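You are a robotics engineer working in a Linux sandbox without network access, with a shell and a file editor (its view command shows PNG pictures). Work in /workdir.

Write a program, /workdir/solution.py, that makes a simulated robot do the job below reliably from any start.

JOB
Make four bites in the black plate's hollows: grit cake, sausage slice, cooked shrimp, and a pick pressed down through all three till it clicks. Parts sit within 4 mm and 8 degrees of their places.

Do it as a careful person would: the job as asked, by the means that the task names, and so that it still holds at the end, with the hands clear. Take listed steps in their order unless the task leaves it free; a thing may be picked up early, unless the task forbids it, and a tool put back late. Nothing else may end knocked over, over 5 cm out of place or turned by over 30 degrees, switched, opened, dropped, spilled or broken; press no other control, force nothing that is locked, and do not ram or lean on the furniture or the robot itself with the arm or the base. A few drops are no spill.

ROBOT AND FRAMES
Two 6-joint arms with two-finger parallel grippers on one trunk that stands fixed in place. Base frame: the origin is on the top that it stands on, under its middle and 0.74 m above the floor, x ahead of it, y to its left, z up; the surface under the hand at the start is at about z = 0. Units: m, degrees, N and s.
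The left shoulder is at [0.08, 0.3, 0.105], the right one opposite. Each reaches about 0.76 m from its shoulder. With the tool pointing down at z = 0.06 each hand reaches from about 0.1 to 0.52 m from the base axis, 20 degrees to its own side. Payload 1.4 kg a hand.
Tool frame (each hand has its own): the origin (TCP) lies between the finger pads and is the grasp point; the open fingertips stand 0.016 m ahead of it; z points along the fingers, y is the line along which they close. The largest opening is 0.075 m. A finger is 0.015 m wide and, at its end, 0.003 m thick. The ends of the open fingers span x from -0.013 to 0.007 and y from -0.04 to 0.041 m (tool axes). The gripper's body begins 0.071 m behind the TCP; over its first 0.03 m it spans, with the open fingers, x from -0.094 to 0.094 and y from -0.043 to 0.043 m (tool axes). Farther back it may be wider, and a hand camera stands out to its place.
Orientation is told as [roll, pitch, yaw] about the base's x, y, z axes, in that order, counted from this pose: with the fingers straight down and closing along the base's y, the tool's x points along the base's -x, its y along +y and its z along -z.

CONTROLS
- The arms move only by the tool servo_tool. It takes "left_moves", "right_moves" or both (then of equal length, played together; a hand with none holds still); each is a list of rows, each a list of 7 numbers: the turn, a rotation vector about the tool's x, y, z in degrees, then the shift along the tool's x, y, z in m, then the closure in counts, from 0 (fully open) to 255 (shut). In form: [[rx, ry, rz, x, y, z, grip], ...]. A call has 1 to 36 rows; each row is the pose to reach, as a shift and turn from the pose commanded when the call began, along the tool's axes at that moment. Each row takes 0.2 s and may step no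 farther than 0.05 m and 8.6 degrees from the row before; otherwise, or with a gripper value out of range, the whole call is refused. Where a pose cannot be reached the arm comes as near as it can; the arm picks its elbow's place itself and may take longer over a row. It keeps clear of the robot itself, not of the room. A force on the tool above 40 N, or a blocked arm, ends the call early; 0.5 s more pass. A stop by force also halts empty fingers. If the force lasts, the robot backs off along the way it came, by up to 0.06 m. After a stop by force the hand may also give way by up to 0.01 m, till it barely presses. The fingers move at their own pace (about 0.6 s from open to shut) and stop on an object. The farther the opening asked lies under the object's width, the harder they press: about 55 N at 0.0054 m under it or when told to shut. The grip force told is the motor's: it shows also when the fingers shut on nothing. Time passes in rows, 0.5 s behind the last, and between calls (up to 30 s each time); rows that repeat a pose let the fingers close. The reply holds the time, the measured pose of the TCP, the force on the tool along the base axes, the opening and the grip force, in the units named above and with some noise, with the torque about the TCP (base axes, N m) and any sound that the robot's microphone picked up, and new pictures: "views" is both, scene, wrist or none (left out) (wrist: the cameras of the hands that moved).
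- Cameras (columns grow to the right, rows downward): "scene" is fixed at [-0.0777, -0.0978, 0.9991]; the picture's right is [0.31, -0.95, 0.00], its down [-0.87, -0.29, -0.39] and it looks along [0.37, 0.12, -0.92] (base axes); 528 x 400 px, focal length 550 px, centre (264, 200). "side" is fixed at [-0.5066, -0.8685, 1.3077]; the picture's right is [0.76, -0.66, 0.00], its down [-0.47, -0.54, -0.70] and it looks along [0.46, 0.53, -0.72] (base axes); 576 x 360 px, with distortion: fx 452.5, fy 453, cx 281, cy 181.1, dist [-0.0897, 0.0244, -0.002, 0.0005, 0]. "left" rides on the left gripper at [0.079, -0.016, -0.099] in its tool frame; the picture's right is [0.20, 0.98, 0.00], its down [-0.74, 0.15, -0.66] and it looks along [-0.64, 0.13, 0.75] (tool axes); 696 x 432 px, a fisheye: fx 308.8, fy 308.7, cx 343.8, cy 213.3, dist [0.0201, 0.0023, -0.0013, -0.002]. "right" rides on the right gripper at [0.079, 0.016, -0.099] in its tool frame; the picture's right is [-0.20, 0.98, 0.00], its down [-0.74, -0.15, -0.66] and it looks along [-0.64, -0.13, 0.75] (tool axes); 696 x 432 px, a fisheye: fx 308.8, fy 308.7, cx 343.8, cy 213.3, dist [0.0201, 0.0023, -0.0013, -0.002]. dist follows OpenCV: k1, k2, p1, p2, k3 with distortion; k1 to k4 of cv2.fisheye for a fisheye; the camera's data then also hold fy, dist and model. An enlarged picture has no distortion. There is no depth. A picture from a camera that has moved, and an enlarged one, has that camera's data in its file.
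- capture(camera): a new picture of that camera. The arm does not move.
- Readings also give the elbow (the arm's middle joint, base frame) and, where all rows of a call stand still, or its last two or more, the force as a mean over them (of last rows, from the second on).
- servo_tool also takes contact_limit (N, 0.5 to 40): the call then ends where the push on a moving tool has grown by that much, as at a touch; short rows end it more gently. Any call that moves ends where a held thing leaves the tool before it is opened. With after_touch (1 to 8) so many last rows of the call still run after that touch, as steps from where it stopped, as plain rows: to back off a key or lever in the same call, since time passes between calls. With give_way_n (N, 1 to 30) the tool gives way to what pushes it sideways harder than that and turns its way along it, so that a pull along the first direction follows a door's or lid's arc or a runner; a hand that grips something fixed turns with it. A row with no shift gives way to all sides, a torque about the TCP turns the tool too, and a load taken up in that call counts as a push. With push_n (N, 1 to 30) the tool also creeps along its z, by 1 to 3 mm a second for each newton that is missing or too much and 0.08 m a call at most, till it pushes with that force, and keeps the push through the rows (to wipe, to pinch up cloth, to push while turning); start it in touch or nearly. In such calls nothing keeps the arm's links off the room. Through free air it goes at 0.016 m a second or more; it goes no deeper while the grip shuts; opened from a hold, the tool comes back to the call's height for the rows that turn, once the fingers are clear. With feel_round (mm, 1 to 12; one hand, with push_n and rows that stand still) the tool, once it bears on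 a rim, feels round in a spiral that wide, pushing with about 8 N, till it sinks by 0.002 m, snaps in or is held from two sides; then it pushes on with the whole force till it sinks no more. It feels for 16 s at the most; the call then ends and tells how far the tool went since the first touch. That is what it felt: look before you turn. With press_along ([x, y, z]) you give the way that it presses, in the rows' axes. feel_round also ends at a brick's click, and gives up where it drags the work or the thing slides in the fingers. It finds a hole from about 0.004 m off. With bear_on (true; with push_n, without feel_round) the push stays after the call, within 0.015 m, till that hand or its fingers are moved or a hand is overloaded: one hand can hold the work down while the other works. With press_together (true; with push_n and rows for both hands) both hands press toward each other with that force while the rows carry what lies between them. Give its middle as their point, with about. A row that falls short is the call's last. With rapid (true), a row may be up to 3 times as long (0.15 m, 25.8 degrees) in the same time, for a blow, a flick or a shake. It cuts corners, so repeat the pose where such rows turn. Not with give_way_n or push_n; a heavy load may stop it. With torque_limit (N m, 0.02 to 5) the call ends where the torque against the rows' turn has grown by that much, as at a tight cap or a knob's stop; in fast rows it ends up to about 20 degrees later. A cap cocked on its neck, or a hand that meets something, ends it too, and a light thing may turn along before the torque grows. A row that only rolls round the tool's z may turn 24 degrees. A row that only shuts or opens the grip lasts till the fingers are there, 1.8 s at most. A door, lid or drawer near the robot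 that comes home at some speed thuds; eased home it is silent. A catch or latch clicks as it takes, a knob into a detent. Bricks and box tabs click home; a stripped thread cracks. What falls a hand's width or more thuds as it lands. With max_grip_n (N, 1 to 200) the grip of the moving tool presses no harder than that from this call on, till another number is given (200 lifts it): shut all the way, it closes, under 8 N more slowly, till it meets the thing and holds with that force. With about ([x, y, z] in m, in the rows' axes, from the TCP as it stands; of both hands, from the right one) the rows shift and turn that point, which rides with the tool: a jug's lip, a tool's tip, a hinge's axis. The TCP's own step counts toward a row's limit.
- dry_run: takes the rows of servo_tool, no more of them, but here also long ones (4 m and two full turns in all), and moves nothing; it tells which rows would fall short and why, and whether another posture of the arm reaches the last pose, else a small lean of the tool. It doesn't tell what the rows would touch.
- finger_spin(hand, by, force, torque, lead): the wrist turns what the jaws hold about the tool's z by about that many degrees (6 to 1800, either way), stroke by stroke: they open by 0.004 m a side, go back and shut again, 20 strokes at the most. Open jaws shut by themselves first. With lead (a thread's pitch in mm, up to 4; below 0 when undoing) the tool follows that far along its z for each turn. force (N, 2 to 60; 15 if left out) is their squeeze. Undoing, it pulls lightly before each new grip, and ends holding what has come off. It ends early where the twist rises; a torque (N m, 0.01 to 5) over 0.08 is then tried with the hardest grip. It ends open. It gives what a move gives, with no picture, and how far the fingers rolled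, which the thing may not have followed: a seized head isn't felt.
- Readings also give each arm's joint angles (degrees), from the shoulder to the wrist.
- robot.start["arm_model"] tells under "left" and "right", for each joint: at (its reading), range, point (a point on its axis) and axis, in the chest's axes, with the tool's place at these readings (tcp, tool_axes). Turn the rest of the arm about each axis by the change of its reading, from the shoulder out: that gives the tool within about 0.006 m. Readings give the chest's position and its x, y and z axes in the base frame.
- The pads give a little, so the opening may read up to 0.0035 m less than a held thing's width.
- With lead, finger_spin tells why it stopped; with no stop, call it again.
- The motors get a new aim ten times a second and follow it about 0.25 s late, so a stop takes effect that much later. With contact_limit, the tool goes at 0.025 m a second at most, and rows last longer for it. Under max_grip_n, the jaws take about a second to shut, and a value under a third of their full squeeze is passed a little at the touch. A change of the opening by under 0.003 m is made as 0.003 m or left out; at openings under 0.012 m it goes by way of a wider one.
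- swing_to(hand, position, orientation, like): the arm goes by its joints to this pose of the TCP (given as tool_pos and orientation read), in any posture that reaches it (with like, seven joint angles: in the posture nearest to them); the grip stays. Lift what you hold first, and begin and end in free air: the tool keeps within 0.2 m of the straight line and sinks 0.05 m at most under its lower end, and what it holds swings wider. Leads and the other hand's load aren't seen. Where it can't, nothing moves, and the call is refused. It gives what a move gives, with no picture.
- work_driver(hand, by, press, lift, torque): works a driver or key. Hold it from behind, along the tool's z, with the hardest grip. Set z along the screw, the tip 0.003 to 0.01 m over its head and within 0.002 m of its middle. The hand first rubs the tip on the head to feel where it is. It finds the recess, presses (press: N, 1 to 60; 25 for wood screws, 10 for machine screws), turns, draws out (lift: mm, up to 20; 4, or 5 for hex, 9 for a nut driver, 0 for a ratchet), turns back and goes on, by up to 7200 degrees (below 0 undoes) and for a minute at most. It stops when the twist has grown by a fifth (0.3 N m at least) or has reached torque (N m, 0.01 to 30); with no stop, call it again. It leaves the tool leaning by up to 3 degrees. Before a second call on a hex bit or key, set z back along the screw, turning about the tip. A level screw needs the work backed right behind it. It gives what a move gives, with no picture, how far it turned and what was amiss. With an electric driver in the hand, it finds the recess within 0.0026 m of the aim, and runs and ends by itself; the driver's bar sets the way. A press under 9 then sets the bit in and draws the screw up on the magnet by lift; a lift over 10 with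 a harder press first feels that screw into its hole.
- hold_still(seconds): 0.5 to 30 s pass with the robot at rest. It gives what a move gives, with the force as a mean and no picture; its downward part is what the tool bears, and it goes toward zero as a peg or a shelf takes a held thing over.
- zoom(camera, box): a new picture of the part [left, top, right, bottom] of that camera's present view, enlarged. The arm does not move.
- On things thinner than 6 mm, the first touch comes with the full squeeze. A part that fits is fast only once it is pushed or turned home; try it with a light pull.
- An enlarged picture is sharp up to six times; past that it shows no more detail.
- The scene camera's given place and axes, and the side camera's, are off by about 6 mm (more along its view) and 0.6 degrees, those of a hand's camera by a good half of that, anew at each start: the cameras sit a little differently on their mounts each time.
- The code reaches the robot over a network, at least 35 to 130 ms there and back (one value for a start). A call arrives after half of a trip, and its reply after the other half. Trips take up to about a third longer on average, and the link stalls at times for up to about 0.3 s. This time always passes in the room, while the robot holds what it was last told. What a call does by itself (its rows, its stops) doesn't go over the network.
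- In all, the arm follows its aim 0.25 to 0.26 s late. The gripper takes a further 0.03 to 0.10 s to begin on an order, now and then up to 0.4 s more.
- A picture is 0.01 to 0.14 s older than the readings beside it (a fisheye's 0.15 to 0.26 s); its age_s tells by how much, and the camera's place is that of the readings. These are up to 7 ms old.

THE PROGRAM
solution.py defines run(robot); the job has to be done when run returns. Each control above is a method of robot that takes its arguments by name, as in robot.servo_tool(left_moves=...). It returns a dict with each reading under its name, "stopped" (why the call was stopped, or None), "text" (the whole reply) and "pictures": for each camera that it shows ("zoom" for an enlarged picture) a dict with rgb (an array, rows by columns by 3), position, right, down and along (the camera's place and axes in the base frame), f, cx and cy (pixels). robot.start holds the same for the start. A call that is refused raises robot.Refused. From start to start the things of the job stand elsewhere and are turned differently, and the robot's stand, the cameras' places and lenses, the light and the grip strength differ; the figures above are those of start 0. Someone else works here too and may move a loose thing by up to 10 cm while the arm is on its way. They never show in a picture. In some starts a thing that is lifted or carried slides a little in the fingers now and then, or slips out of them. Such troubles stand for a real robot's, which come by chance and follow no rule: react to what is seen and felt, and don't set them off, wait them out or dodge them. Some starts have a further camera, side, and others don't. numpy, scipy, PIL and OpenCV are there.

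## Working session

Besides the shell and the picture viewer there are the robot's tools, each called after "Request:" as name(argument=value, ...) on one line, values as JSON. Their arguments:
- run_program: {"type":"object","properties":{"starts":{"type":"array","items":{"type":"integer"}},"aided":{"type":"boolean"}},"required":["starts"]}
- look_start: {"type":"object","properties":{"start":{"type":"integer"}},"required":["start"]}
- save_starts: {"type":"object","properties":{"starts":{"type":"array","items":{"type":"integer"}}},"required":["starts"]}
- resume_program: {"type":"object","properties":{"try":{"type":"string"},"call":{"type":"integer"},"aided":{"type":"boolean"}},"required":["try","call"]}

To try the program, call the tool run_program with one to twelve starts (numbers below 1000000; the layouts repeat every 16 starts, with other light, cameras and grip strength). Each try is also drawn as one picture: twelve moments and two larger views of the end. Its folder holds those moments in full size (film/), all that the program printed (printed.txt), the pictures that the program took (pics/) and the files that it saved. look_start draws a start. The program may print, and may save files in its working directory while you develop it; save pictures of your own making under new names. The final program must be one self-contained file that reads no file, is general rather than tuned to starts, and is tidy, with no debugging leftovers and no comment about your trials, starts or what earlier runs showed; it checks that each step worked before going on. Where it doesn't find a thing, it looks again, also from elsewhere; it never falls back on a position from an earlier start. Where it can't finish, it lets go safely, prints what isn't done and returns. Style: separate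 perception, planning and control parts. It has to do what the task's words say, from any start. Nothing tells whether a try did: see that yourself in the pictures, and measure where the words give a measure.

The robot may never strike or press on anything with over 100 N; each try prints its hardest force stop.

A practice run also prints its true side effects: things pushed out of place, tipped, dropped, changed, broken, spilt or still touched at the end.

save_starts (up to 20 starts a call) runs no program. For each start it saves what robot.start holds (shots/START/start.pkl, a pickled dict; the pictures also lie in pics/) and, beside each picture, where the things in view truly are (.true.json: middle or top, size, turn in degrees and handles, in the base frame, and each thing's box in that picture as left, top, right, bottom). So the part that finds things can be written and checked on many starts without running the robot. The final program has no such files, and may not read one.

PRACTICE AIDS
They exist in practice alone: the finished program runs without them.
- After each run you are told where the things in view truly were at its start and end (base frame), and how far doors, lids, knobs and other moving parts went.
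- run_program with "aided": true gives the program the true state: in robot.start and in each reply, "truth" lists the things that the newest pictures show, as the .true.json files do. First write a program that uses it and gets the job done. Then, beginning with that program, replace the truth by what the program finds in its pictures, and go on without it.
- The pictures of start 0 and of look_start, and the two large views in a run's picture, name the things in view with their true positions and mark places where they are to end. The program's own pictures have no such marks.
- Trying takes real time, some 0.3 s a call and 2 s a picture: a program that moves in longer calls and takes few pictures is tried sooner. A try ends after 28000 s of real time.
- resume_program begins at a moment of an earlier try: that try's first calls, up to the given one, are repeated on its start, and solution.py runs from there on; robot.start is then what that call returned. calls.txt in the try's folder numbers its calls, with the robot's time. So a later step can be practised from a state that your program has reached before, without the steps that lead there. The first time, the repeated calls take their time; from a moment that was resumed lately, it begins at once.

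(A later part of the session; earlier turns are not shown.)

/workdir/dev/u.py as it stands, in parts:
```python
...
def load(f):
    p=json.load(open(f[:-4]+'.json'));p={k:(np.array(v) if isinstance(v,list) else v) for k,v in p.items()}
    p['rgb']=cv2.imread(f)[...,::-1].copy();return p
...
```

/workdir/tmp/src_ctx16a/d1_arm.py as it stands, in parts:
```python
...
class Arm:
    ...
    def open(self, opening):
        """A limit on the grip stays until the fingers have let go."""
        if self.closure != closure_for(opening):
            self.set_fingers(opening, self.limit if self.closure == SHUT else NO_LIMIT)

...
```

Request:
run_program(starts=[55,56,57,58,59,60,61,63,64,65,66,67], aided=true)

```text
start 55: the program ran to its end; ended at 832 s after 605 calls; force stops 0; side effects: none; picture: runs/070_start55/film.png
truly, at the start (base frame, m): long stoneware plate middle [0.322, 0.063, 0.006], turned -89.0 degrees; grit cake middle [0.151, -0.035, 0.01], turned -152.0 degrees; sausage slice middle [0.528, 0.365, 0.005], turned 17.0 degrees; cooked shrimp middle [0.481, 0.205, 0.011], turned -81.0 degrees; grit cake middle [0.306, 0.277, 0.01], turned 116.0 degrees; sausage slice middle [0.196, 0.311, 0.005], turned 53.0 degrees; cooked shrimp middle [0.48, 0.127, 0.011], turned 9.0 degrees; grit cake middle [0.341, 0.39, 0.01], turned -118.0 degrees; sausage slice middle [0.42, -0.279, 0.005], turned -79.0 degrees; cooked shrimp middle [0.479, 0.05, 0.011], turned 124.0 degrees; grit cake middle [0.19, 0.057, 0.01], turned 135.0 degrees; sausage slice middle [0.233, -0.092, 0.005], turned -77.0 degrees; cooked shrimp middle [0.476, -0.028, 0.011], turned -161.0 degrees; bamboo pick middle [0.36, -0.173, 0.044], turned -104.0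 degrees; bamboo pick middle [0.405, -0.185, 0.044], turned -104.0 degrees; bamboo pick middle [0.449, -0.196, 0.044], turned -104.0 degrees
truly, at the end (base frame, m): long stoneware plate middle [0.322, 0.063, 0.006], turned -89.0 degrees; grit cake middle [0.325, -0.055, 0.017], turned -179.0 degrees; sausage slice middle [0.322, 0.18, 0.032], turned -45.0 degrees; cooked shrimp middle [0.322, 0.18, 0.044], turned 29.0 degrees; grit cake middle [0.32, 0.102, 0.017], turned 90.0 degrees; sausage slice middle [0.32, 0.102, 0.032], turned -107.0 degrees; cooked shrimp middle [0.324, -0.056, 0.044], turned 29.0 degrees; grit cake middle [0.321, 0.18, 0.017], turned -136.0 degrees; sausage slice middle [0.325, -0.056, 0.032], turned -36.0 degrees; cooked shrimp middle [0.323, 0.103, 0.044], turned 30.0 degrees; grit cake middle [0.322, 0.022, 0.017], turned 115.0 degrees; sausage slice middle [0.321, 0.021, 0.032], turned -73.0 degrees; cooked shrimp middle [0.321, 0.021, 0.044], turned 29.0 degrees; bamboo pick middle [0.321, 0.18, 0.05], turned -70.0 degrees; bamboo pick middle [0.325, -0.055, 0.05], turned -74.0 degrees; bamboo pick middle [0.322, 0.022, 0.05], turned -68.0 degrees
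  !! 139 191.1 servo_tool [] stopped in row 10 (left hand): the held thing left the tool;
Setback: the left arm stopped: stopped in row 10 (left hand): the held thing left the tool; the commanded pose is now the measured one.
  !! 376 523.9 servo_tool [] stopped in row 3 (right hand): the held thing left the tool;
  !! 430 597.0 servo_tool [] stopped in row 3 (left hand): the held thing left the tool; 
  !! 481 663.4 servo_tool [] stopped in row 3 (left hand): the held thing left the tool; 
Bite 1: done.
Bite 2: done.
Bite 3: done.
Bite 4: done.
calls 605 clock 829.5 real 1047 cpu 50

start 56: the program ran to its end; ended at 915 s after 622 calls; force stops 0; side effects: none; picture: runs/070_start56/film.png
truly, at the start (base frame, m): long stoneware plate middle [0.27, 0.046, 0.006], turned -91.0 degrees; grit cake middle [0.179, 0.139, 0.01], turned -91.0 degrees; sausage slice middle [0.107, 0.18, 0.005], turned -83.0 degrees; cooked shrimp middle [0.414, 0.187, 0.011], turned -76.0 degrees; grit cake middle [0.385, 0.37, 0.01], turned -55.0 degrees; sausage slice middle [0.53, 0.321, 0.005], turned -72.0 degrees; cooked shrimp middle [0.42, 0.109, 0.011], turned 14.0 degrees; grit cake middle [0.308, 0.275, 0.01], turned 75.0 degrees; sausage slice middle [0.322, -0.314, 0.005], turned -175.0 degrees; cooked shrimp middle [0.424, 0.033, 0.011], turned 129.0 degrees; grit cake middle [0.222, 0.263, 0.01], turned 120.0 degrees; sausage slice middle [0.11, 0.059, 0.005], turned 126.0 degrees; cooked shrimp middle [0.428, -0.046, 0.011], turned -156.0 degrees; bamboo pick middle [0.272, -0.162, 0.044], turned -99.0 degrees; bamboo pick middle [0.317, -0.169, 0.044], turned -99.0 degrees; bamboo pick middle [0.362, -0.176, 0.044], turned -99.0 degrees
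truly, at the end (base frame, m): long stoneware plate middle [0.27, 0.046, 0.006], turned -91.0 degrees; grit cake middle [0.269, 0.005, 0.017], turned -103.0 degrees; sausage slice middle [0.268, 0.005, 0.032], turned -100.0 degrees; cooked shrimp middle [0.274, 0.082, 0.044], turned 29.0 degrees; grit cake middle [0.273, 0.164, 0.017], turned -103.0 degrees; sausage slice middle [0.274, 0.164, 0.032], turned 179.0 degrees; cooked shrimp middle [0.273, 0.164, 0.044], turned 28.0 degrees; grit cake middle [0.273, 0.084, 0.017], turned 38.0 degrees; sausage slice middle [0.269, -0.073, 0.032], turned -127.0 degrees; cooked shrimp middle [0.267, -0.073, 0.044], turned 28.0 degrees; grit cake middle [0.269, -0.072, 0.017], turned 128.0 degrees; sausage slice middle [0.273, 0.084, 0.032], turned 109.0 degrees; cooked shrimp middle [0.269, 0.004, 0.044], turned 27.0 degrees; bamboo pick middle [0.273, 0.164, 0.05], turned -71.0 degrees; bamboo pick middle [0.269, -0.072, 0.05], turned -78.0 degrees; bamboo pick middle [0.269, 0.005, 0.05], turned -61.0 degrees
  !! 196 282.6 servo_tool [] stopped in row 3 (left hand): the held thing left the tool; 
  !! 230 333.9 servo_tool [] stopped in row 3 (left hand): the held thing left the tool; 
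  !! 326 469.9 servo_tool [] stopped in row 3 (left hand): the held thing left the tool; 
  !! 447 657.3 servo_tool [] stopped in row 3 (left hand): the held thing left the tool; 
  !! 491 731.5 servo_tool [] stopped in row 3 (right hand): the held thing left the tool;
Bite 1: done.
Bite 2: done.
Bite 3: done.
Bite 4: done.
calls 622 clock 911.1 real 1180 cpu 43

start 57: the program ran to its end; ended at 1041 s after 738 calls; force stops 0; side effects: none; picture: runs/070_start57/film.png
truly, at the start (base frame, m): long stoneware plate middle [0.315, 0.142, 0.006], turned -93.0 degrees; grit cake middle [0.268, 0.388, 0.01], turned 85.0 degrees; sausage slice middle [0.413, 0.363, 0.005], turned -118.0 degrees; cooked shrimp middle [0.429, 0.212, 0.011], turned -76.0 degrees; grit cake middle [0.319, 0.482, 0.01], turned -4.0 degrees; sausage slice middle [0.602, 0.391, 0.005], turned 36.0 degrees; cooked shrimp middle [0.435, 0.134, 0.011], turned 14.0 degrees; grit cake middle [0.129, 0.176, 0.01], turned 35.0 degrees; sausage slice middle [0.214, 0.035, 0.005], turned 49.0 degrees; cooked shrimp middle [0.44, 0.058, 0.011], turned 129.0 degrees; grit cake middle [0.214, 0.483, 0.01], turned 110.0 degrees; sausage slice middle [0.458, -0.263, 0.005], turned -138.0 degrees; cooked shrimp middle [0.444, -0.021, 0.011], turned -156.0 degrees; bamboo pick middle [0.266, -0.138, 0.044], turned -81.0 degrees; bamboo pick middle [0.311, -0.131, 0.044], turned -81.0 degrees; bamboo pick middle [0.357, -0.124, 0.044], turned -81.0 degrees
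truly, at the end (base frame, m): long stoneware plate middle [0.315, 0.142, 0.006], turned -93.0 degrees; grit cake middle [0.317, 0.182, 0.017], turned 43.0 degrees; sausage slice middle [0.318, 0.259, 0.032], turned -122.0 degrees; cooked shrimp middle [0.316, 0.182, 0.044], turned 27.0 degrees; grit cake middle [0.313, 0.103, 0.017], turned -72.0 degrees; sausage slice middle [0.317, 0.181, 0.032], turned 76.0 degrees; cooked shrimp middle [0.314, 0.102, 0.044], turned 27.0 degrees; grit cake middle [0.318, 0.259, 0.017], turned 53.0 degrees; sausage slice middle [0.31, 0.024, 0.032], turned 35.0 degrees; cooked shrimp middle [0.31, 0.023, 0.044], turned 26.0 degrees; grit cake middle [0.31, 0.025, 0.017], turned 17.0 degrees; sausage slice middle [0.312, 0.103, 0.032], turned -87.0 degrees; cooked shrimp middle [0.319, 0.259, 0.044], turned 25.0 degrees; bamboo pick middle [0.318, 0.259, 0.05], turned 12.0 degrees; bamboo pick middle [0.317, 0.182, 0.05], turned -8.0 degrees; bamboo pick middle [0.31, 0.025, 0.05], turned -56.0 degrees
  !! 217 308.4 servo_tool [] stopped in row 3 (left hand): the held thing left the tool; 
Bite 1: done.
Bite 2: done.
Bite 3: done.
Bite 4: done.
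calls 738 clock 1038.1 real 1339 cpu 54

start 58: the program ran to its end; ended at 871 s after 614 calls; force stops 0; side effects: none; picture: runs/070_start58/film.png
truly, at the start (base frame, m): long stoneware plate middle [0.312, 0.102, 0.006], turned -91.0 degrees; grit cake middle [0.12, 0.061, 0.01], turned -157.0 degrees; sausage slice middle [0.499, 0.37, 0.005], turned 165.0 degrees; cooked shrimp middle [0.435, 0.238, 0.011], turned -72.0 degrees; grit cake middle [0.608, 0.382, 0.01], turned -63.0 degrees; sausage slice middle [0.373, 0.441, 0.005], turned 173.0 degrees; cooked shrimp middle [0.448, 0.161, 0.011], turned 18.0 degrees; grit cake middle [0.207, 0.198, 0.01], turned -53.0 degrees; sausage slice middle [0.137, -0.172, 0.005], turned 26.0 degrees; cooked shrimp middle [0.458, 0.085, 0.011], turned 133.0 degrees; grit cake middle [0.305, 0.363, 0.01], turned -21.0 degrees; sausage slice middle [0.182, -0.04, 0.005], turned 154.0 degrees; cooked shrimp middle [0.469, 0.008, 0.011], turned -152.0 degrees; bamboo pick middle [0.36, -0.175, 0.044], turned -79.0 degrees; bamboo pick middle [0.405, -0.166, 0.044], turned -79.0 degrees; bamboo pick middle [0.45, -0.157, 0.044], turned -79.0 degrees
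truly, at the end (base frame, m): long stoneware plate middle [0.312, 0.102, 0.006], turned -91.0 degrees; grit cake middle [0.309, -0.017, 0.017], turned 166.0 degrees; sausage slice middle [0.312, 0.061, 0.032], turned 128.0 degrees; cooked shrimp middle [0.309, 0.062, 0.044], turned 28.0 degrees; grit cake middle [0.312, 0.061, 0.017], turned -64.0 degrees; sausage slice middle [0.315, 0.22, 0.032], turned 136.0 degrees; cooked shrimp middle [0.31, -0.018, 0.044], turned 27.0 degrees; grit cake middle [0.314, 0.141, 0.017], turned -60.0 degrees; sausage slice middle [0.309, -0.018, 0.032], turned 34.0 degrees; cooked shrimp middle [0.315, 0.219, 0.044], turned 28.0 degrees; grit cake middle [0.314, 0.22, 0.017], turned -35.0 degrees; sausage slice middle [0.315, 0.141, 0.032], turned -168.0 degrees; cooked shrimp middle [0.314, 0.139, 0.044], turned 28.0 degrees; bamboo pick middle [0.314, 0.22, 0.05], turned -35.0 degrees; bamboo pick middle [0.309, -0.017, 0.05], turned -52.0 degrees; bamboo pick middle [0.312, 0.061, 0.05], turned -42.0 degrees
  !! 220 313.3 servo_tool [] stopped in row 3 (left hand): the held thing left the tool; 
  !! 322 449.9 servo_tool [] stopped in row 3 (left hand): the held thing left the tool; 
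  !! 389 548.9 servo_tool [] stopped in row 3 (left hand): the held thing left the tool; 
  !! 457 646.4 servo_tool [] stopped in row 3 (right hand): the held thing left the tool;
  !! 485 688.7 servo_tool [] stopped in row 3 (left hand): the held thing left the tool; 
Bite 1: done.
Bite 2: done.
Bite 3: done.
Bite 4: done.
calls 614 clock 867.9 real 1092 cpu 47

start 59: the program ran to its end; ended at 937 s after 618 calls; force stops 0; side effects: none; picture: runs/070_start59/film.png
truly, at the start (base frame, m): long stoneware plate middle [0.297, -0.121, 0.006], turned -91.0 degrees; grit cake middle [0.072, 0.121, 0.01], turned 5.0 degrees; sausage slice middle [0.257, 0.2, 0.005], turned 128.0 degrees; cooked shrimp middle [0.474, 0.054, 0.011], turned -89.0 degrees; grit cake middle [0.465, 0.225, 0.01], turned -17.0 degrees; sausage slice middle [0.363, 0.315, 0.005], turned -137.0 degrees; cooked shrimp middle [0.462, -0.023, 0.011], turned 1.0 degrees; grit cake middle [0.188, -0.139, 0.01], turned -38.0 degrees; sausage slice middle [0.132, -0.38, 0.005], turned 30.0 degrees; cooked shrimp middle [0.449, -0.099, 0.011], turned 116.0 degrees; grit cake middle [0.169, 0.206, 0.01], turned 176.0 degrees; sausage slice middle [0.43, -0.505, 0.005], turned 161.0 degrees; cooked shrimp middle [0.435, -0.176, 0.011], turned -169.0 degrees; bamboo pick middle [0.243, -0.406, 0.044], turned -88.0 degrees; bamboo pick middle [0.289, -0.404, 0.044], turned -88.0 degrees; bamboo pick middle [0.335, -0.403, 0.044], turned -88.0 degrees
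truly, at the end (base frame, m): long stoneware plate middle [0.297, -0.121, 0.006], turned -91.0 degrees; grit cake middle [0.298, -0.083, 0.017], turned -9.0 degrees; sausage slice middle [0.298, -0.083, 0.032], turned 101.0 degrees; cooked shrimp middle [0.299, -0.008, 0.044], turned 29.0 degrees; grit cake middle [0.296, -0.162, 0.017], turned -70.0 degrees; sausage slice middle [0.299, -0.007, 0.032], turned -139.0 degrees; cooked shrimp middle [0.297, -0.163, 0.044], turned 26.0 degrees; grit cake middle [0.295, -0.24, 0.017], turned -68.0 degrees; sausage slice middle [0.295, -0.24, 0.032], turned -16.0 degrees; cooked shrimp middle [0.296, -0.241, 0.044], turned 27.0 degrees; grit cake middle [0.299, -0.006, 0.017], turned 140.0 degrees; sausage slice middle [0.297, -0.162, 0.032], turned -146.0 degrees; cooked shrimp middle [0.298, -0.082, 0.044], turned 28.0 degrees; bamboo pick middle [0.295, -0.24, 0.05], turned -32.0 degrees; bamboo pick middle [0.298, -0.083, 0.05], turned -3.0 degrees; bamboo pick middle [0.299, -0.006, 0.05], turned -20.0 degrees
  !! 436 673.5 servo_tool [] stopped in row 3 (right hand): the held thing left the tool;
  !! 470 724.1 servo_tool [] stopped in row 3 (right hand): the held thing left the tool;
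Bite 1: done.
Bite 2: done.
Bite 3: done.
Bite 4: done.
calls 618 clock 933.9 real 1135 cpu 50

start 60: the program ran to its end; ended at 897 s after 634 calls; force stops 0; side effects: none; picture: runs/070_start60/film.png
truly, at the start (base frame, m): long stoneware plate middle [0.201, 0.051, 0.006], turned 122.0 degrees; grit cake middle [0.201, 0.282, 0.01], turned -52.0 degrees; sausage slice middle [0.524, 0.362, 0.005], turned 37.0 degrees; cooked shrimp middle [0.445, 0.225, 0.011], turned -82.0 degrees; grit cake middle [0.4, 0.477, 0.01], turned -151.0 degrees; sausage slice middle [0.282, 0.459, 0.005], turned 41.0 degrees; cooked shrimp middle [0.444, 0.147, 0.011], turned 8.0 degrees; grit cake middle [0.376, 0.344, 0.01], turned 67.0 degrees; sausage slice middle [0.528, -0.187, 0.005], turned -36.0 degrees; cooked shrimp middle [0.44, 0.07, 0.011], turned 123.0 degrees; grit cake middle [0.601, 0.357, 0.01], turned -169.0 degrees; sausage slice middle [0.172, -0.156, 0.005], turned -130.0 degrees; cooked shrimp middle [0.437, -0.008, 0.011], turned -162.0 degrees; bamboo pick middle [0.311, -0.186, 0.044], turned -89.0 degrees; bamboo pick middle [0.357, -0.186, 0.044], turned -89.0 degrees; bamboo pick middle [0.403, -0.185, 0.044], turned -89.0 degrees
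truly, at the end (base frame, m): long stoneware plate middle [0.201, 0.051, 0.006], turned 122.0 degrees; grit cake middle [0.181, 0.082, 0.017], turned -150.0 degrees; sausage slice middle [0.141, 0.151, 0.032], turned -67.0 degrees; cooked shrimp middle [0.182, 0.083, 0.044], turned 61.0 degrees; grit cake middle [0.222, 0.016, 0.017], turned 138.0 degrees; sausage slice middle [0.182, 0.082, 0.032], turned -53.0 degrees; cooked shrimp middle [0.222, 0.015, 0.044], turned 60.0 degrees; grit cake middle [0.262, -0.049, 0.017], turned -3.0 degrees; sausage slice middle [0.222, 0.016, 0.032], turned -12.0 degrees; cooked shrimp middle [0.142, 0.149, 0.044], turned 63.0 degrees; grit cake middle [0.141, 0.151, 0.017], turned -146.0 degrees; sausage slice middle [0.263, -0.049, 0.032], turned -114.0 degrees; cooked shrimp middle [0.262, -0.051, 0.044], turned 61.0 degrees; bamboo pick middle [0.141, 0.151, 0.05], turned -60.0 degrees; bamboo pick middle [0.222, 0.016, 0.05], turned -47.0 degrees; bamboo pick middle [0.181, 0.082, 0.05], turned -40.0 degrees
Setback: the fingers did not get round a grit cake.
  !! 230 320.2 servo_tool [] stopped in row 3 (left hand): the held thing left the tool; 
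  !! 380 531.1 servo_tool [] stopped in row 3 (right hand): the held thing left the tool;
  !! 473 660.6 servo_tool [] stopped in row 3 (left hand): the held thing left the tool; 
Bite 1: done.
Bite 2: done.
Bite 3: done.
Bite 4: done.
calls 634 clock 893.9 real 1101 cpu 50

start 61: the program ran to its end; ended at 790 s after 565 calls; force stops 0; side effects: none; picture: runs/070_start61/film.png
truly, at the start (base frame, m): long stoneware plate middle [0.291, -0.115, 0.006], turned -86.0 degrees; grit cake middle [0.2, 0.246, 0.01], turned -44.0 degrees; sausage slice middle [0.308, 0.132, 0.005], turned 93.0 degrees; cooked shrimp middle [0.445, 0.098, 0.011], turned -76.0 degrees; grit cake middle [0.111, 0.131, 0.01], turned -89.0 degrees; sausage slice middle [0.409, 0.255, 0.005], turned 70.0 degrees; cooked shrimp middle [0.452, 0.02, 0.011], turned 14.0 degrees; grit cake middle [0.202, 0.147, 0.01], turned 37.0 degrees; sausage slice middle [0.235, -0.38, 0.005], turned -64.0 degrees; cooked shrimp middle [0.457, -0.057, 0.011], turned 129.0 degrees; grit cake middle [0.481, 0.328, 0.01], turned 83.0 degrees; sausage slice middle [0.176, -0.067, 0.005], turned 162.0 degrees; cooked shrimp middle [0.462, -0.135, 0.011], turned -156.0 degrees; bamboo pick middle [0.349, -0.361, 0.044], turned -118.0 degrees; bamboo pick middle [0.39, -0.383, 0.044], turned -118.0 degrees; bamboo pick middle [0.431, -0.404, 0.044], turned -118.0 degrees
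truly, at the end (base frame, m): long stoneware plate middle [0.291, -0.115, 0.006], turned -86.0 degrees; grit cake middle [0.282, 0.001, 0.017], turned -61.0 degrees; sausage slice middle [0.288, -0.078, 0.032], turned 110.0 degrees; cooked shrimp middle [0.287, -0.077, 0.044], turned 32.0 degrees; grit cake middle [0.293, -0.155, 0.017], turned -111.0 degrees; sausage slice middle [0.281, 0.001, 0.032], turned 42.0 degrees; cooked shrimp middle [0.297, -0.232, 0.044], turned 32.0 degrees; grit cake middle [0.297, -0.231, 0.017], turned -1.0 degrees; sausage slice middle [0.293, -0.155, 0.032], turned -48.0 degrees; cooked shrimp middle [0.293, -0.155, 0.044], turned 31.0 degrees; grit cake middle [0.288, -0.078, 0.017], turned 66.0 degrees; sausage slice middle [0.297, -0.231, 0.032], turned 119.0 degrees; cooked shrimp middle [0.283, 0.0, 0.044], turned 32.0 degrees; bamboo pick middle [0.288, -0.078, 0.05], turned -72.0 degrees; bamboo pick middle [0.282, 0.001, 0.05], turned -58.0 degrees; bamboo pick middle [0.293, -0.155, 0.05], turned -72.0 degrees
Setback: a grit cake is no longer where it was.
  !! 383 532.2 servo_tool [] stopped in row 3 (right hand): the held thing left the tool;
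  !! 441 615.5 servo_tool [] stopped in row 3 (left hand): the held thing left the tool; 
Bite 1: done.
Bite 2: done.
Bite 3: done.
Bite 4: done.
calls 565 clock 787.1 real 1002 cpu 51

start 63: the program ran to its end; ended at 1115 s after 780 calls; force stops 0; side effects: none; picture: runs/070_start63/film.png
truly, at the start (base frame, m): long stoneware plate middle [0.205, 0.079, 0.006], turned -84.0 degrees; grit cake middle [0.065, 0.465, 0.01], turned -43.0 degrees; sausage slice middle [-0.029, 0.32, 0.005], turned -78.0 degrees; cooked shrimp middle [0.367, 0.249, 0.011], turned -85.0 degrees; grit cake middle [0.238, 0.444, 0.01], turned -86.0 degrees; sausage slice middle [0.563, 0.392, 0.005], turned -164.0 degrees; cooked shrimp middle [0.361, 0.171, 0.011], turned 5.0 degrees; grit cake middle [0.298, 0.357, 0.01], turned 32.0 degrees; sausage slice middle [0.073, 0.116, 0.005], turned -66.0 degrees; cooked shrimp middle [0.354, 0.095, 0.011], turned 120.0 degrees; grit cake middle [0.354, 0.528, 0.01], turned -81.0 degrees; sausage slice middle [0.209, -0.22, 0.005], turned 180.0 degrees; cooked shrimp middle [0.346, 0.017, 0.011], turned -165.0 degrees; bamboo pick middle [0.314, -0.183, 0.044], turned -81.0 degrees; bamboo pick middle [0.36, -0.175, 0.044], turned -81.0 degrees; bamboo pick middle [0.405, -0.168, 0.044], turned -81.0 degrees
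truly, at the end (base frame, m): long stoneware plate middle [0.205, 0.079, 0.006], turned -84.0 degrees; grit cake middle [0.202, 0.118, 0.017], turned -133.0 degrees; sausage slice middle [0.201, 0.119, 0.032], turned -39.0 degrees; cooked shrimp middle [0.209, 0.039, 0.044], turned 35.0 degrees; grit cake middle [0.209, 0.04, 0.017], turned 114.0 degrees; sausage slice middle [0.194, 0.197, 0.032], turned -56.0 degrees; cooked shrimp middle [0.194, 0.197, 0.044], turned 36.0 degrees; grit cake middle [0.216, -0.039, 0.017], turned -62.0 degrees; sausage slice middle [0.217, -0.039, 0.032], turned -105.0 degrees; cooked shrimp middle [0.203, 0.119, 0.044], turned 35.0 degrees; grit cake middle [0.194, 0.197, 0.017], turned -95.0 degrees; sausage slice middle [0.208, 0.04, 0.032], turned -110.0 degrees; cooked shrimp middle [0.216, -0.038, 0.044], turned 36.0 degrees; bamboo pick middle [0.194, 0.197, 0.05], turned -32.0 degrees; bamboo pick middle [0.209, 0.04, 0.05], turned -90.0 degrees; bamboo pick middle [0.202, 0.118, 0.05], turned -80.0 degrees
  !! 279 432.1 servo_tool [] stopped in row 3 (left hand): the held thing left the tool; 
  !! 339 499.9 servo_tool [] stopped in row 3 (left hand): the held thing left the tool; 
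  !! 567 825.8 servo_tool [] stopped in row 3 (left hand): the held thing left the tool; 
  !! 619 894.3 servo_tool [] stopped in row 3 (left hand): the held thing left the tool; 
Setback: a shrimp is no longer where it was.
Bite 1: done.
Bite 2: done.
Bite 3: done.
Bite 4: done.
calls 780 clock 1111.6 real 1422 cpu 90

start 64: the program ran to its end; ended at 934 s after 633 calls; force stops 0; side effects: none; picture: runs/070_start64/film.png
truly, at the start (base frame, m): long stoneware plate middle [0.274, 0.011, 0.006], turned -92.0 degrees; grit cake middle [0.212, 0.391, 0.01], turned 170.0 degrees; sausage slice middle [0.097, 0.176, 0.005], turned -150.0 degrees; cooked shrimp middle [0.407, 0.193, 0.011], turned -83.0 degrees; grit cake middle [0.114, 0.072, 0.01], turned 99.0 degrees; sausage slice middle [0.378, 0.432, 0.005], turned -38.0 degrees; cooked shrimp middle [0.404, 0.115, 0.011], turned 7.0 degrees; grit cake middle [0.249, 0.272, 0.01], turned -54.0 degrees; sausage slice middle [0.161, -0.103, 0.005], turned -109.0 degrees; cooked shrimp middle [0.399, 0.039, 0.011], turned 122.0 degrees; grit cake middle [-0.003, 0.154, 0.01], turned -169.0 degrees; sausage slice middle [0.157, -0.295, 0.005], turned -13.0 degrees; cooked shrimp middle [0.393, -0.04, 0.011], turned -163.0 degrees; bamboo pick middle [0.245, -0.213, 0.044], turned -123.0 degrees; bamboo pick middle [0.283, -0.238, 0.044], turned -123.0 degrees; bamboo pick middle [0.322, -0.263, 0.044], turned -123.0 degrees
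truly, at the end (base frame, m): long stoneware plate middle [0.274, 0.011, 0.006], turned -92.0 degrees; grit cake middle [0.277, 0.127, 0.017], turned 56.0 degrees; sausage slice middle [0.277, 0.127, 0.032], turned -74.0 degrees; cooked shrimp middle [0.278, 0.126, 0.044], turned 26.0 degrees; grit cake middle [0.271, -0.029, 0.017], turned 145.0 degrees; sausage slice middle [0.272, -0.028, 0.032], turned -77.0 degrees; cooked shrimp middle [0.272, -0.028, 0.044], turned 27.0 degrees; grit cake middle [0.276, 0.05, 0.017], turned -18.0 degrees; sausage slice middle [0.268, -0.106, 0.032], turned -97.0 degrees; cooked shrimp middle [0.268, -0.106, 0.044], turned 27.0 degrees; grit cake middle [0.268, -0.106, 0.017], turned -82.0 degrees; sausage slice middle [0.277, 0.049, 0.032], turned -12.0 degrees; cooked shrimp middle [0.276, 0.049, 0.044], turned 28.0 degrees; bamboo pick middle [0.271, -0.029, 0.05], turned -62.0 degrees; bamboo pick middle [0.268, -0.106, 0.05], turned -90.0 degrees; bamboo pick middle [0.276, 0.05, 0.05], turned -123.0 degrees
  !! 290 434.9 servo_tool [] stopped in row 3 (left hand): the held thing left the tool; 
  !! 476 703.8 servo_tool [] stopped in row 3 (right hand): the held thing left the tool;
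Bite 1: done.
Bite 2: done.
Bite 3: done.
Bite 4: done.
calls 633 clock 931.0 real 1187 cpu 80

start 65: the program ran to its end; ended at 812 s after 567 calls; force stops 0; side effects: none; picture: runs/070_start65/film.png
truly, at the start (base frame, m): long stoneware plate middle [0.271, -0.075, 0.006], turned -92.0 degrees; grit cake middle [0.065, 0.146, 0.01], turned -45.0 degrees; sausage slice middle [0.392, 0.276, 0.005], turned -129.0 degrees; cooked shrimp middle [0.406, 0.034, 0.011], turned -75.0 degrees; grit cake middle [0.284, 0.254, 0.01], turned 34.0 degrees; sausage slice middle [0.477, 0.253, 0.005], turned -11.0 degrees; cooked shrimp middle [0.415, -0.044, 0.011], turned 15.0 degrees; grit cake middle [0.405, 0.159, 0.01], turned 113.0 degrees; sausage slice middle [0.13, -0.066, 0.005], turned -106.0 degrees; cooked shrimp middle [0.421, -0.12, 0.011], turned 130.0 degrees; grit cake middle [0.137, 0.037, 0.01], turned -50.0 degrees; sausage slice middle [0.137, -0.161, 0.005], turned -157.0 degrees; cooked shrimp middle [0.428, -0.198, 0.011], turned -155.0 degrees; bamboo pick middle [0.245, -0.339, 0.044], turned -98.0 degrees; bamboo pick middle [0.291, -0.345, 0.044], turned -98.0 degrees; bamboo pick middle [0.337, -0.352, 0.044], turned -98.0 degrees
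truly, at the end (base frame, m): long stoneware plate middle [0.271, -0.075, 0.006], turned -92.0 degrees; grit cake middle [0.274, 0.04, 0.017], turned -43.0 degrees; sausage slice middle [0.274, 0.039, 0.032], turned -171.0 degrees; cooked shrimp middle [0.271, -0.039, 0.044], turned 27.0 degrees; grit cake middle [0.269, -0.116, 0.017], turned -63.0 degrees; sausage slice middle [0.271, -0.039, 0.032], turned -74.0 degrees; cooked shrimp middle [0.266, -0.193, 0.044], turned 26.0 degrees; grit cake middle [0.271, -0.038, 0.017], turned 76.0 degrees; sausage slice middle [0.265, -0.192, 0.032], turned -156.0 degrees; cooked shrimp middle [0.27, -0.116, 0.044], turned 27.0 degrees; grit cake middle [0.265, -0.192, 0.017], turned -98.0 degrees; sausage slice middle [0.269, -0.116, 0.032], turned -155.0 degrees; cooked shrimp middle [0.273, 0.038, 0.044], turned 28.0 degrees; bamboo pick middle [0.265, -0.192, 0.05], turned -50.0 degrees; bamboo pick middle [0.271, -0.038, 0.05], turned -38.0 degrees; bamboo pick middle [0.269, -0.116, 0.05], turned -50.0 degrees
  !! 348 504.0 servo_tool [] stopped in row 3 (left hand): the held thing left the tool; 
  !! 408 592.4 servo_tool [] stopped in row 3 (right hand): the held thing left the tool;
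Bite 1: done.
Bite 2: done.
Bite 3: done.
Bite 4: done.
calls 567 clock 808.6 real 1029 cpu 42

start 66: the program ran to its end; ended at 858 s after 641 calls; force stops 0; side effects: none; picture: runs/070_start66/film.png
truly, at the start (base frame, m): long stoneware plate middle [0.306, 0.217, 0.006], turned 85.0 degrees; grit cake middle [0.326, 0.456, 0.01], turned -145.0 degrees; sausage slice middle [0.413, 0.502, 0.005], turned 13.0 degrees; cooked shrimp middle [0.441, 0.272, 0.011], turned -74.0 degrees; grit cake middle [0.108, 0.49, 0.01], turned -94.0 degrees; sausage slice middle [0.501, 0.574, 0.005], turned 38.0 degrees; cooked shrimp middle [0.45, 0.194, 0.011], turned 16.0 degrees; grit cake middle [0.162, 0.168, 0.01], turned 36.0 degrees; sausage slice middle [0.16, 0.247, 0.005], turned 80.0 degrees; cooked shrimp middle [0.458, 0.118, 0.011], turned 131.0 degrees; grit cake middle [0.159, 0.343, 0.01], turned 119.0 degrees; sausage slice middle [0.249, -0.028, 0.005], turned 10.0 degrees; cooked shrimp middle [0.466, 0.04, 0.011], turned -154.0 degrees; bamboo pick middle [0.381, -0.082, 0.044], turned -89.0 degrees; bamboo pick middle [0.427, -0.081, 0.044], turned -89.0 degrees; bamboo pick middle [0.473, -0.08, 0.044], turned -89.0 degrees
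truly, at the end (base frame, m): long stoneware plate middle [0.306, 0.217, 0.006], turned 85.0 degrees; grit cake middle [0.31, 0.256, 0.017], turned -102.0 degrees; sausage slice middle [0.305, 0.177, 0.032], turned 23.0 degrees; cooked shrimp middle [0.315, 0.333, 0.044], turned 25.0 degrees; grit cake middle [0.297, 0.099, 0.017], turned 164.0 degrees; sausage slice middle [0.31, 0.256, 0.032], turned 81.0 degrees; cooked shrimp middle [0.307, 0.177, 0.044], turned 26.0 degrees; grit cake middle [0.304, 0.176, 0.017], turned 40.0 degrees; sausage slice middle [0.315, 0.333, 0.032], turned 29.0 degrees; cooked shrimp middle [0.311, 0.256, 0.044], turned 23.0 degrees; grit cake middle [0.316, 0.334, 0.017], turned 57.0 degrees; sausage slice middle [0.298, 0.098, 0.032], turned 29.0 degrees; cooked shrimp middle [0.297, 0.097, 0.044], turned 25.0 degrees; bamboo pick middle [0.316, 0.334, 0.05], turned -27.0 degrees; bamboo pick middle [0.31, 0.256, 0.05], turned -50.0 degrees; bamboo pick middle [0.297, 0.099, 0.05], turned -56.0 degrees
: [32.5, 52.6]'] None
  !! 592 782.3 servo_tool ['head pan, tilt: [32.5, 52.6]'] None
  !! 593 784.2 servo_tool ['head pan, tilt: [32.5, 52.6]'] None
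  !! 594 785.8 servo_tool ['head pan, tilt: [32.5, 52.6]'] None
  !! 595 786.8 hold_still ['head pan, tilt: [32.5, 52.6]'] None
  !! 597 789.2 servo_tool ['head pan, tilt: [32.5, 52.6]'] None
  !! 600 793.1 servo_tool ['head pan, tilt: [32.5, 52.6]'] None
  !! 602 795.7 servo_tool ['head pan, tilt: [32.5, 52.6]'] None
  !! 603 797.7 servo_tool ['head pan, tilt: [32.5, 52.6]'] None
  !! 604 799.7 servo_tool ['head pan, tilt: [32.5, 52.6]'] None
  !! 605 801.6 servo_tool ['head pan, tilt: [32.5, 52.6]'] None
  !! 606 803.6 servo_tool ['head pan, tilt: [32.5, 52.6]'] None
  !! 607 805.5 servo_tool ['head pan, tilt: [32.5, 52.6]'] None
  !! 608 807.5 servo_tool ['head pan, tilt: [32.5, 52.6]'] None
  !! 609 809.5 servo_tool ['head pan, tilt: [32.5, 52.6]'] None
  !! 611 811.1 servo_tool ['head pan, tilt: [32.5, 52.6]'] None
  !! 613 814.6 servo_tool ['head pan, tilt: [32.5, 52.6]'] None
  !! 615 817.1 servo_tool ['head pan, tilt: [32.5, 52.6]'] None
  !! 616 819.0 servo_tool ['head pan, tilt: [32.5, 52.6]'] None
  !! 617 821.0 servo_tool ['head pan, tilt: [32.5, 52.6]'] None
  !! 618 823.0 servo_tool ['head pan, tilt: [32.5, 52.6]'] None
  !! 619 825.1 servo_tool ['head pan, tilt: [32.5, 52.6]'] None
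  !! 620 827.2 servo_tool ['head pan, tilt: [32.5, 52.6]'] None
  !! 621 829.1 servo_tool ['head pan, tilt: [32.5, 52.6]'] None
  !! 622 830.7 servo_tool ['head pan, tilt: [32.5, 52.6]'] None
  !! 623 831.9 servo_tool ['head pan, tilt: [32.5, 52.6]'] None
  !! 624 833.4 servo_tool ['head pan, tilt: [32.5, 52.6]'] None
  !! 625 835.0 servo_tool ['head pan, tilt: [32.5, 52.6]'] None
  !! 626 836.6 servo_tool ['head pan, tilt: [32.5, 52.6]', 'heard: snap'] None
  !! 627 837.7 servo_tool ['head pan, tilt: [32.5, 52.6]'] None
  !! 628 838.7 servo_tool ['head pan, tilt: [32.5, 52.6]'] None
  !! 629 839.6 servo_tool ['head pan, tilt: [32.5, 52.6]'] None
  !! 630 840.6 servo_tool ['head pan, tilt: [32.5, 52.6]'] None
  !! 631 842.8 servo_tool ['head pan, tilt: [32.5, 52.6]'] None
  !! 633 845.2 servo_tool ['head pan, tilt: [32.5, 52.6]'] None
  !! 634 846.6 servo_tool ['head pan, tilt: [32.5, 52.6]'] None
  !! 636 847.6 servo_tool ['head pan, tilt: [32.5, 52.6]'] None
  !! 638 855.2 servo_tool ['head pan, tilt: [32.5, 52.6]'] None
Bite 1: done.
Bite 2: done.
Bite 3: done.
Bite 4: done.
calls 641 clock 855.2 real 1141 cpu 68

start 67: the program ran to its end; ended at 786 s after 540 calls; force stops 0; side effects: none; picture: runs/070_start67/film.png
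truly, at the start (base frame, m): long stoneware plate middle [0.197, 0.023, 0.006], turned -87.0 degrees; grit cake middle [0.339, 0.359, 0.01], turned 1.0 degrees; sausage slice middle [0.496, 0.322, 0.005], turned 147.0 degrees; cooked shrimp middle [0.329, 0.157, 0.011], turned -72.0 degrees; grit cake middle [0.189, 0.343, 0.01], turned -121.0 degrees; sausage slice middle [0.187, 0.238, 0.005], turned -35.0 degrees; cooked shrimp middle [0.341, 0.08, 0.011], turned 18.0 degrees; grit cake middle [0.068, 0.135, 0.01], turned -108.0 degrees; sausage slice middle [0.086, 0.049, 0.005], turned -150.0 degrees; cooked shrimp middle [0.35, 0.004, 0.011], turned 133.0 degrees; grit cake middle [0.317, 0.462, 0.01], turned 35.0 degrees; sausage slice middle [0.007, -0.095, 0.005], turned 85.0 degrees; cooked shrimp middle [0.36, -0.074, 0.011], turned -152.0 degrees; bamboo pick middle [0.229, -0.247, 0.044], turned -68.0 degrees; bamboo pick middle [0.272, -0.229, 0.044], turned -68.0 degrees; bamboo pick middle [0.315, -0.212, 0.044], turned -68.0 degrees
truly, at the end (base frame, m): long stoneware plate middle [0.197, 0.023, 0.006], turned -87.0 degrees; grit cake middle [0.204, -0.093, 0.017], turned -82.0 degrees; sausage slice middle [0.194, 0.061, 0.032], turned 24.0 degrees; cooked shrimp middle [0.199, -0.019, 0.044], turned 32.0 degrees; grit cake middle [0.191, 0.138, 0.017], turned -143.0 degrees; sausage slice middle [0.191, 0.139, 0.032], turned -93.0 degrees; cooked shrimp middle [0.19, 0.139, 0.044], turned 33.0 degrees; grit cake middle [0.198, -0.017, 0.017], turned -131.0 degrees; sausage slice middle [0.198, -0.017, 0.032], turned -20.0 degrees; cooked shrimp middle [0.205, -0.093, 0.044], turned 33.0 degrees; grit cake middle [0.194, 0.062, 0.017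], turned 9.0 degrees; sausage slice middle [0.204, -0.092, 0.032], turned -65.0 degrees; cooked shrimp middle [0.194, 0.063, 0.044], turned 34.0 degrees; bamboo pick middle [0.198, -0.017, 0.05], turned -7.0 degrees; bamboo pick middle [0.191, 0.138, 0.05], turned -19.0 degrees; bamboo pick middle [0.204, -0.093, 0.05], turned -24.0 degrees
  !! 206 292.3 servo_tool [] stopped in row 3 (left hand): the held thing left the tool; 
  !! 274 393.6 servo_tool [] stopped in row 3 (right hand): the held thing left the tool;
  !! 365 533.0 servo_tool [] stopped in row 3 (left hand): the held thing left the tool; 
  !! 394 581.0 servo_tool [] stopped in row 3 (right hand): the held thing left the tool;
Bite 1: done.
Bite 2: done.
Bite 3: done.
Bite 4: done.
calls 540 clock 782.3 real 1011 cpu 46
```

```bash
cd /workdir && python tmp/ends2.py 070 | head -17; grep -h "centred" runs/070_*/trace.txt | awk '{print $5,$6,$9}' | tr '\n' ';'; echo; head -c 1500 runs/070_start66/printed.txt; grep -o "head pan, tilt: [^']*" runs/070_start66/printed.txt | sort | uniq -c; python - <<'E'
import pickle
for s in (66,65):
    L=pickle.load(open('/workdir/runs/070_start%d/log.pkl'%s,'rb'))
    st=L[0]['start'];print(st.keys());print(st['text'][:2500] if s==66 else '')
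E
ls runs/070_start66/pics | head; cat runs/070_start66/pics/*scene*.json | head -c 1800
```

```text
true end
   cake 0 12 mean [ 0.32 -0.07] sd [1.16 1.32] max 3.1
   cake 1 12 mean [0.53 0.14] sd [0.99 1.07] max 2.5
   cake 2 12 mean [ 1.44 -0.32] sd [0.71 0.8 ] max 2.6
   cake 3 12 mean [ 0.65 -0.34] sd [0.95 1.31] max 2.3
   pick 0 10 mean [0.09 0.12] sd [1.11 1.37] max 3.1
   pick 1 8 mean [0.7  0.04] sd [1.13 0.72] max 2.4
   pick 2 9 mean [ 1.46 -0.58] sd [0.62 0.61] max 2.1
   pick 3 9 mean [0.78 0.08] sd [0.9  1.25] max 2.2
   shri 0 12 mean [1.09 0.1 ] sd [1.72 1.35] max 4.4
   shri 1 12 mean [0.59 0.62] sd [1.48 1.46] max 4.5
   shri 2 12 mean [ 1.82 -0.06] sd [1.04 1.66] max 4.5
   shri 3 12 mean [ 1.54 -0.31] sd [1.25 1.43] max 3.6
   slic 0 12 mean [0.49 0.03] sd [1.35 1.63] max 3.1
   slic 1 12 mean [0.81 0.31] sd [1.18 1.21] max 3.3
   slic 2 12 mean [ 1.34 -0.41] sd [0.91 1.12] max 3.4
   slic 3 12 mean [ 1.03 -0.08] sd [1.35 1.38] max 3.3
[0.0 0.2 2;[1.6 -0.3 3;[0.6 0.6 1;[0.5 -2.2 3;[-0.6 -0.5 0;[2.4 -1.9 3;[1.4 -1.5 3;[1.0 0.4 2;[0.3 -2.0 3;[-0.2 -0.2 1;[1.1 -0.3 3;[0.6 -0.4 1;[-0.4 -0.1 1;[2.3 -2.5 3;[0.9 -0.9 0;[-0.2 0.5 1;[2.4 -1.7 3;[1.6 0.1 3;[0.1 -0.5 0;[0.9 -0.1 2;[-1.6 1.7 3;[1.3 -0.8 3;[0.1 -0.8 1;[2.7 -1.3 3;[1.5 -2.5 3;[1.0 -1.7 3;[2.1 -0.9 3;[0.6 -1.0 0;[-0.7 -0.4 1;[1.0 -1.2 3;[1.3 -1.6 3;[0.8 0.1 2;[1.9 -1.4 3;[1.8 -3.1 3;[2.1 -2.1 3;[1.5 0.1 3;[2.1 -1.8 3;[1.4 -1.5 3;[1.9 -2.5 3;[-0.2 -2.7 3;[0.6 -0.5 1;[-0.3 -1.0 2;[0.8 0.2 1;[1.4 0.9 3;[2.3 -0.1 3;[0.0 -1.0 1;[2.0 -1.4 3;[2.4 -1.1 3;
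  !! 1 0.8 swing_to ['head pan, tilt: [32.5, 52.6]'] None
  !! 2 6.8 servo_tool ['head pan, tilt: [32.5, 52.6]'] None
  !! 3 7.5 swing_to ['head pan, tilt: [32.5, 52.6]'] None
  !! 4 13.5 servo_tool ['head pan, tilt: [32.5, 52.6]'] None
  !! 23 21.3 swing_to ['head pan, tilt: [32.5, 52.6]'] None
  !! 25 28.1 servo_tool ['head pan, tilt: [32.5, 52.6]'] None
  !! 28 31.6 servo_tool ['head pan, tilt: [32.5, 52.6]'] None
  !! 31 34.1 servo_tool ['head pan, tilt: [32.5, 52.6]'] None
  !! 34 36.6 servo_tool ['head pan, tilt: [32.5, 52.6]'] None
  !! 37 40.3 servo_tool ['head pan, tilt: [32.5, 52.6]'] None
  !! 40 43.2 servo_tool ['head pan, tilt: [32.5, 52.6]'] None
  !! 43 45.8 servo_tool ['head pan, tilt: [32.5, 52.6]'] None
  !! 46 51.0 servo_tool ['head pan, tilt: [32.5, 52.6]'] None
  !! 47 55.4 servo_tool ['head pan, tilt: [32.5, 52.6]'] None
  !! 49 59.7 swing_to ['head pan, tilt: [32.5, 52.6]'] None
  !! 51 64.1 servo_tool ['head pan, tilt: [32.5, 52.6]'] None
  !! 52 68.5 servo_tool ['head pan, tilt: [32.5, 52.6]'] None
  !! 55 72.5 servo_tool ['head pan, tilt: [32.5, 52.6]'] None
  !! 58 75.8 servo_tool ['head pan, tilt: [32.5, 52.6]'] None
  !! 61 79.0 servo_tool ['head pan, tilt: [32.5, 52.6]'] None
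  !! 64 84.5 servo_tool ['head pan, tilt: [32.5, 52.6]'] None
  !! 67 88.4 servo_tool ['head pan, tilt: [32.5, 52.6]'] None
  !! 70 91.5 servo_tool ['head pan, tilt: [32.5, 52.6]'] None
  !! 73 97.9 servo_tool ['head pan, tilt: [32.5, 52.6]'] None
  !! 75 102.2 swing_to ['he    379 head pan, tilt: [32.5, 52.6]
dict_keys(['stopped', 'text', 'clock', 'left_tool_pos', 'left_orientation', 'left_ft_force', 'left_wrist_torque', 'left_opening', 'left_grasp_force', 'left_joint angles', 'left_elbow', 'right_tool_pos', 'right_orientation', 'right_ft_force', 'right_wrist_torque', 'right_opening', 'right_grasp_force', 'right_joint angles', 'right_elbow', 'chest position', 'chest axes', 'head pan, tilt', 'truth', 'arm_model'])
clock: 0.0
left_tool_pos: [0.399, 0.295, 0.1161]
left_orientation: [-0.5, 0.2, 0.2]
left_ft_force: [-0.2, -0.2, 0.0]
left_wrist_torque: [0.0, -0.01, 0.04]
left_opening: 0.0749
left_grasp_force: 0.1
left_joint angles: [0.5, 25.0, 0.0, 76.0, 79.2, 89.5, 0.7]
left_elbow: [0.192, 0.299, 0.344]
right_tool_pos: [0.3978, -0.2958, 0.122]
right_orientation: [0.5, 1.2, -0.3]
right_ft_force: [0.5, -0.1, 0.5]
right_wrist_torque: [0.03, -0.01, -0.01]
right_opening: 0.0749
right_grasp_force: 0.1
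right_joint angles: [0.4, 25.9, 0.0, 73.6, 81.7, 89.5, 0.7]
right_elbow: [0.195, -0.299, 0.342]
chest position: [0.0, 0.0001, 0.1048]
chest axes: [[1.0, 0.0, 0.0], [0.0, 1.0, 0.0], [0.0, 0.0, 1.0]]
head pan, tilt: [32.5, 52.6]
dict_keys(['stopped', 'text', 'clock', 'left_tool_pos', 'left_orientation', 'left_ft_force', 'left_wrist_torque', 'left_opening', 'left_grasp_force', 'left_joint angles', 'left_elbow', 'right_tool_pos', 'right_orientation', 'right_ft_force', 'right_wrist_torque', 'right_opening', 'right_grasp_force', 'right_joint angles', 'right_elbow', 'chest position', 'chest axes', 'truth', 'arm_model'])

000_left.json
000_left.png
000_right.json
000_right.png
000_scene.json
000_scene.png
000_side.json
000_side.png
007_scene.json
007_scene.png
{"position": [-0.0941, 0.042, 0.6331], "right": [0.5376, -0.8432, 0.0], "down": [-0.6694, -0.4268, -0.608], "along": [0.5127, 0.3269, -0.7939], "f": 239.2, "cx": 264.0, "cy": 200.0, "age_s": 0.024}{"position": [-0.0941, 0.042, 0.6331], "right": [0.5376, -0.8432, 0.0], "down": [-0.6694, -0.4268, -0.608], "along": [0.5127, 0.3269, -0.7939], "f": 239.2, "cx": 264.0, "cy": 200.0, "age_s": 0.038}{"position": [-0.0941, 0.042, 0.6331], "right": [0.5376, -0.8432, 0.0], "down": [-0.6694, -0.4268, -0.608], "along": [0.5127, 0.3269, -0.7939], "f": 239.2, "cx": 264.0, "cy": 200.0, "age_s": 0.034}{"position": [-0.0941, 0.042, 0.6331], "right": [0.5376, -0.8432, 0.0], "down": [-0.6694, -0.4268, -0.608], "along": [0.5127, 0.3269, -0.7939], "f": 239.2, "cx": 264.0, "cy": 200.0, "age_s": 0.036}{"position": [-0.0941, 0.042, 0.6331], "right": [0.5376, -0.8432, 0.0], "down": [-0.6694, -0.4268, -0.608], "along": [0.5127, 0.3269, -0.7939], "f": 239.2, "cx": 264.0, "cy": 200.0, "age_s": 0.038}{"position": [-0.0941, 0.042, 0.6331], "right": [0.5376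, -0.8432, 0.0], "down": [-0.6694, -0.4268, -0.608], "along": [0.5127, 0.3269, -0.7939], "f": 239.2, "cx": 264.0, "cy": 200.0, "age_s": 0.041}{"position": [-0.0941, 0.042, 0.6331], "right": [0.5376, -0.8432, 0.0], "down": [-0.6694, -0.4268, -0.608], "along": [0.5127, 0.3269, -0.7939], "f": 239.2, "cx": 264.0, "cy": 200.0, "age_s": 0.044}{"position": [-0.0941, 0.042, 0.6331], "right": [0.5376, -0.8432, 0.0], "down": [-0.6694, -0.4268, -0.608], "along": [0.5127, 0.3269, -0.7939], "f": 239.2, "cx": 264.0, "cy": 200.0, "age_s": 0.03}{"position": [-0.0941, 0.042, 0.6331], "right": [0.5376, -0.8432, 0.0], "down": [-0.6694, -0.4268, -0.608], "along": [0.5127, 0.3269, -0.7939], "f": 239.2, "cx": 264.0, "cy": 200.0, "age_s": 0.022}{"position": [-0.0941, 0.042
```

Request:
look_start(start=66)

```text
clock: 0.0
left_tool_pos: [0.399, 0.295, 0.1161]
left_orientation: [-0.5, 0.2, 0.2]
left_ft_force: [-0.2, -0.2, 0.0]
left_wrist_torque: [0.0, -0.01, 0.04]
left_opening: 0.0749
left_grasp_force: 0.1
left_joint angles: [0.5, 25.0, 0.0, 76.0, 79.2, 89.5, 0.7]
left_elbow: [0.192, 0.299, 0.344]
right_tool_pos: [0.3978, -0.2958, 0.122]
right_orientation: [0.5, 1.2, -0.3]
right_ft_force: [0.5, -0.1, 0.5]
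right_wrist_torque: [0.03, -0.01, -0.01]
right_opening: 0.0749
right_grasp_force: 0.1
right_joint angles: [0.4, 25.9, 0.0, 73.6, 81.7, 89.5, 0.7]
right_elbow: [0.195, -0.299, 0.342]
chest position: [0.0, 0.0001, 0.1048]
chest axes: [[1.0, 0.0, 0.0], [0.0, 1.0, 0.0], [0.0, 0.0, 1.0]]
head pan, tilt: [32.5, 52.6]
pictures: runs/071_start66/pics/000_scene.png, runs/071_start66/pics/000_right.png, runs/071_start66/pics/000_left.png, runs/071_start66/pics/000_side.png
```

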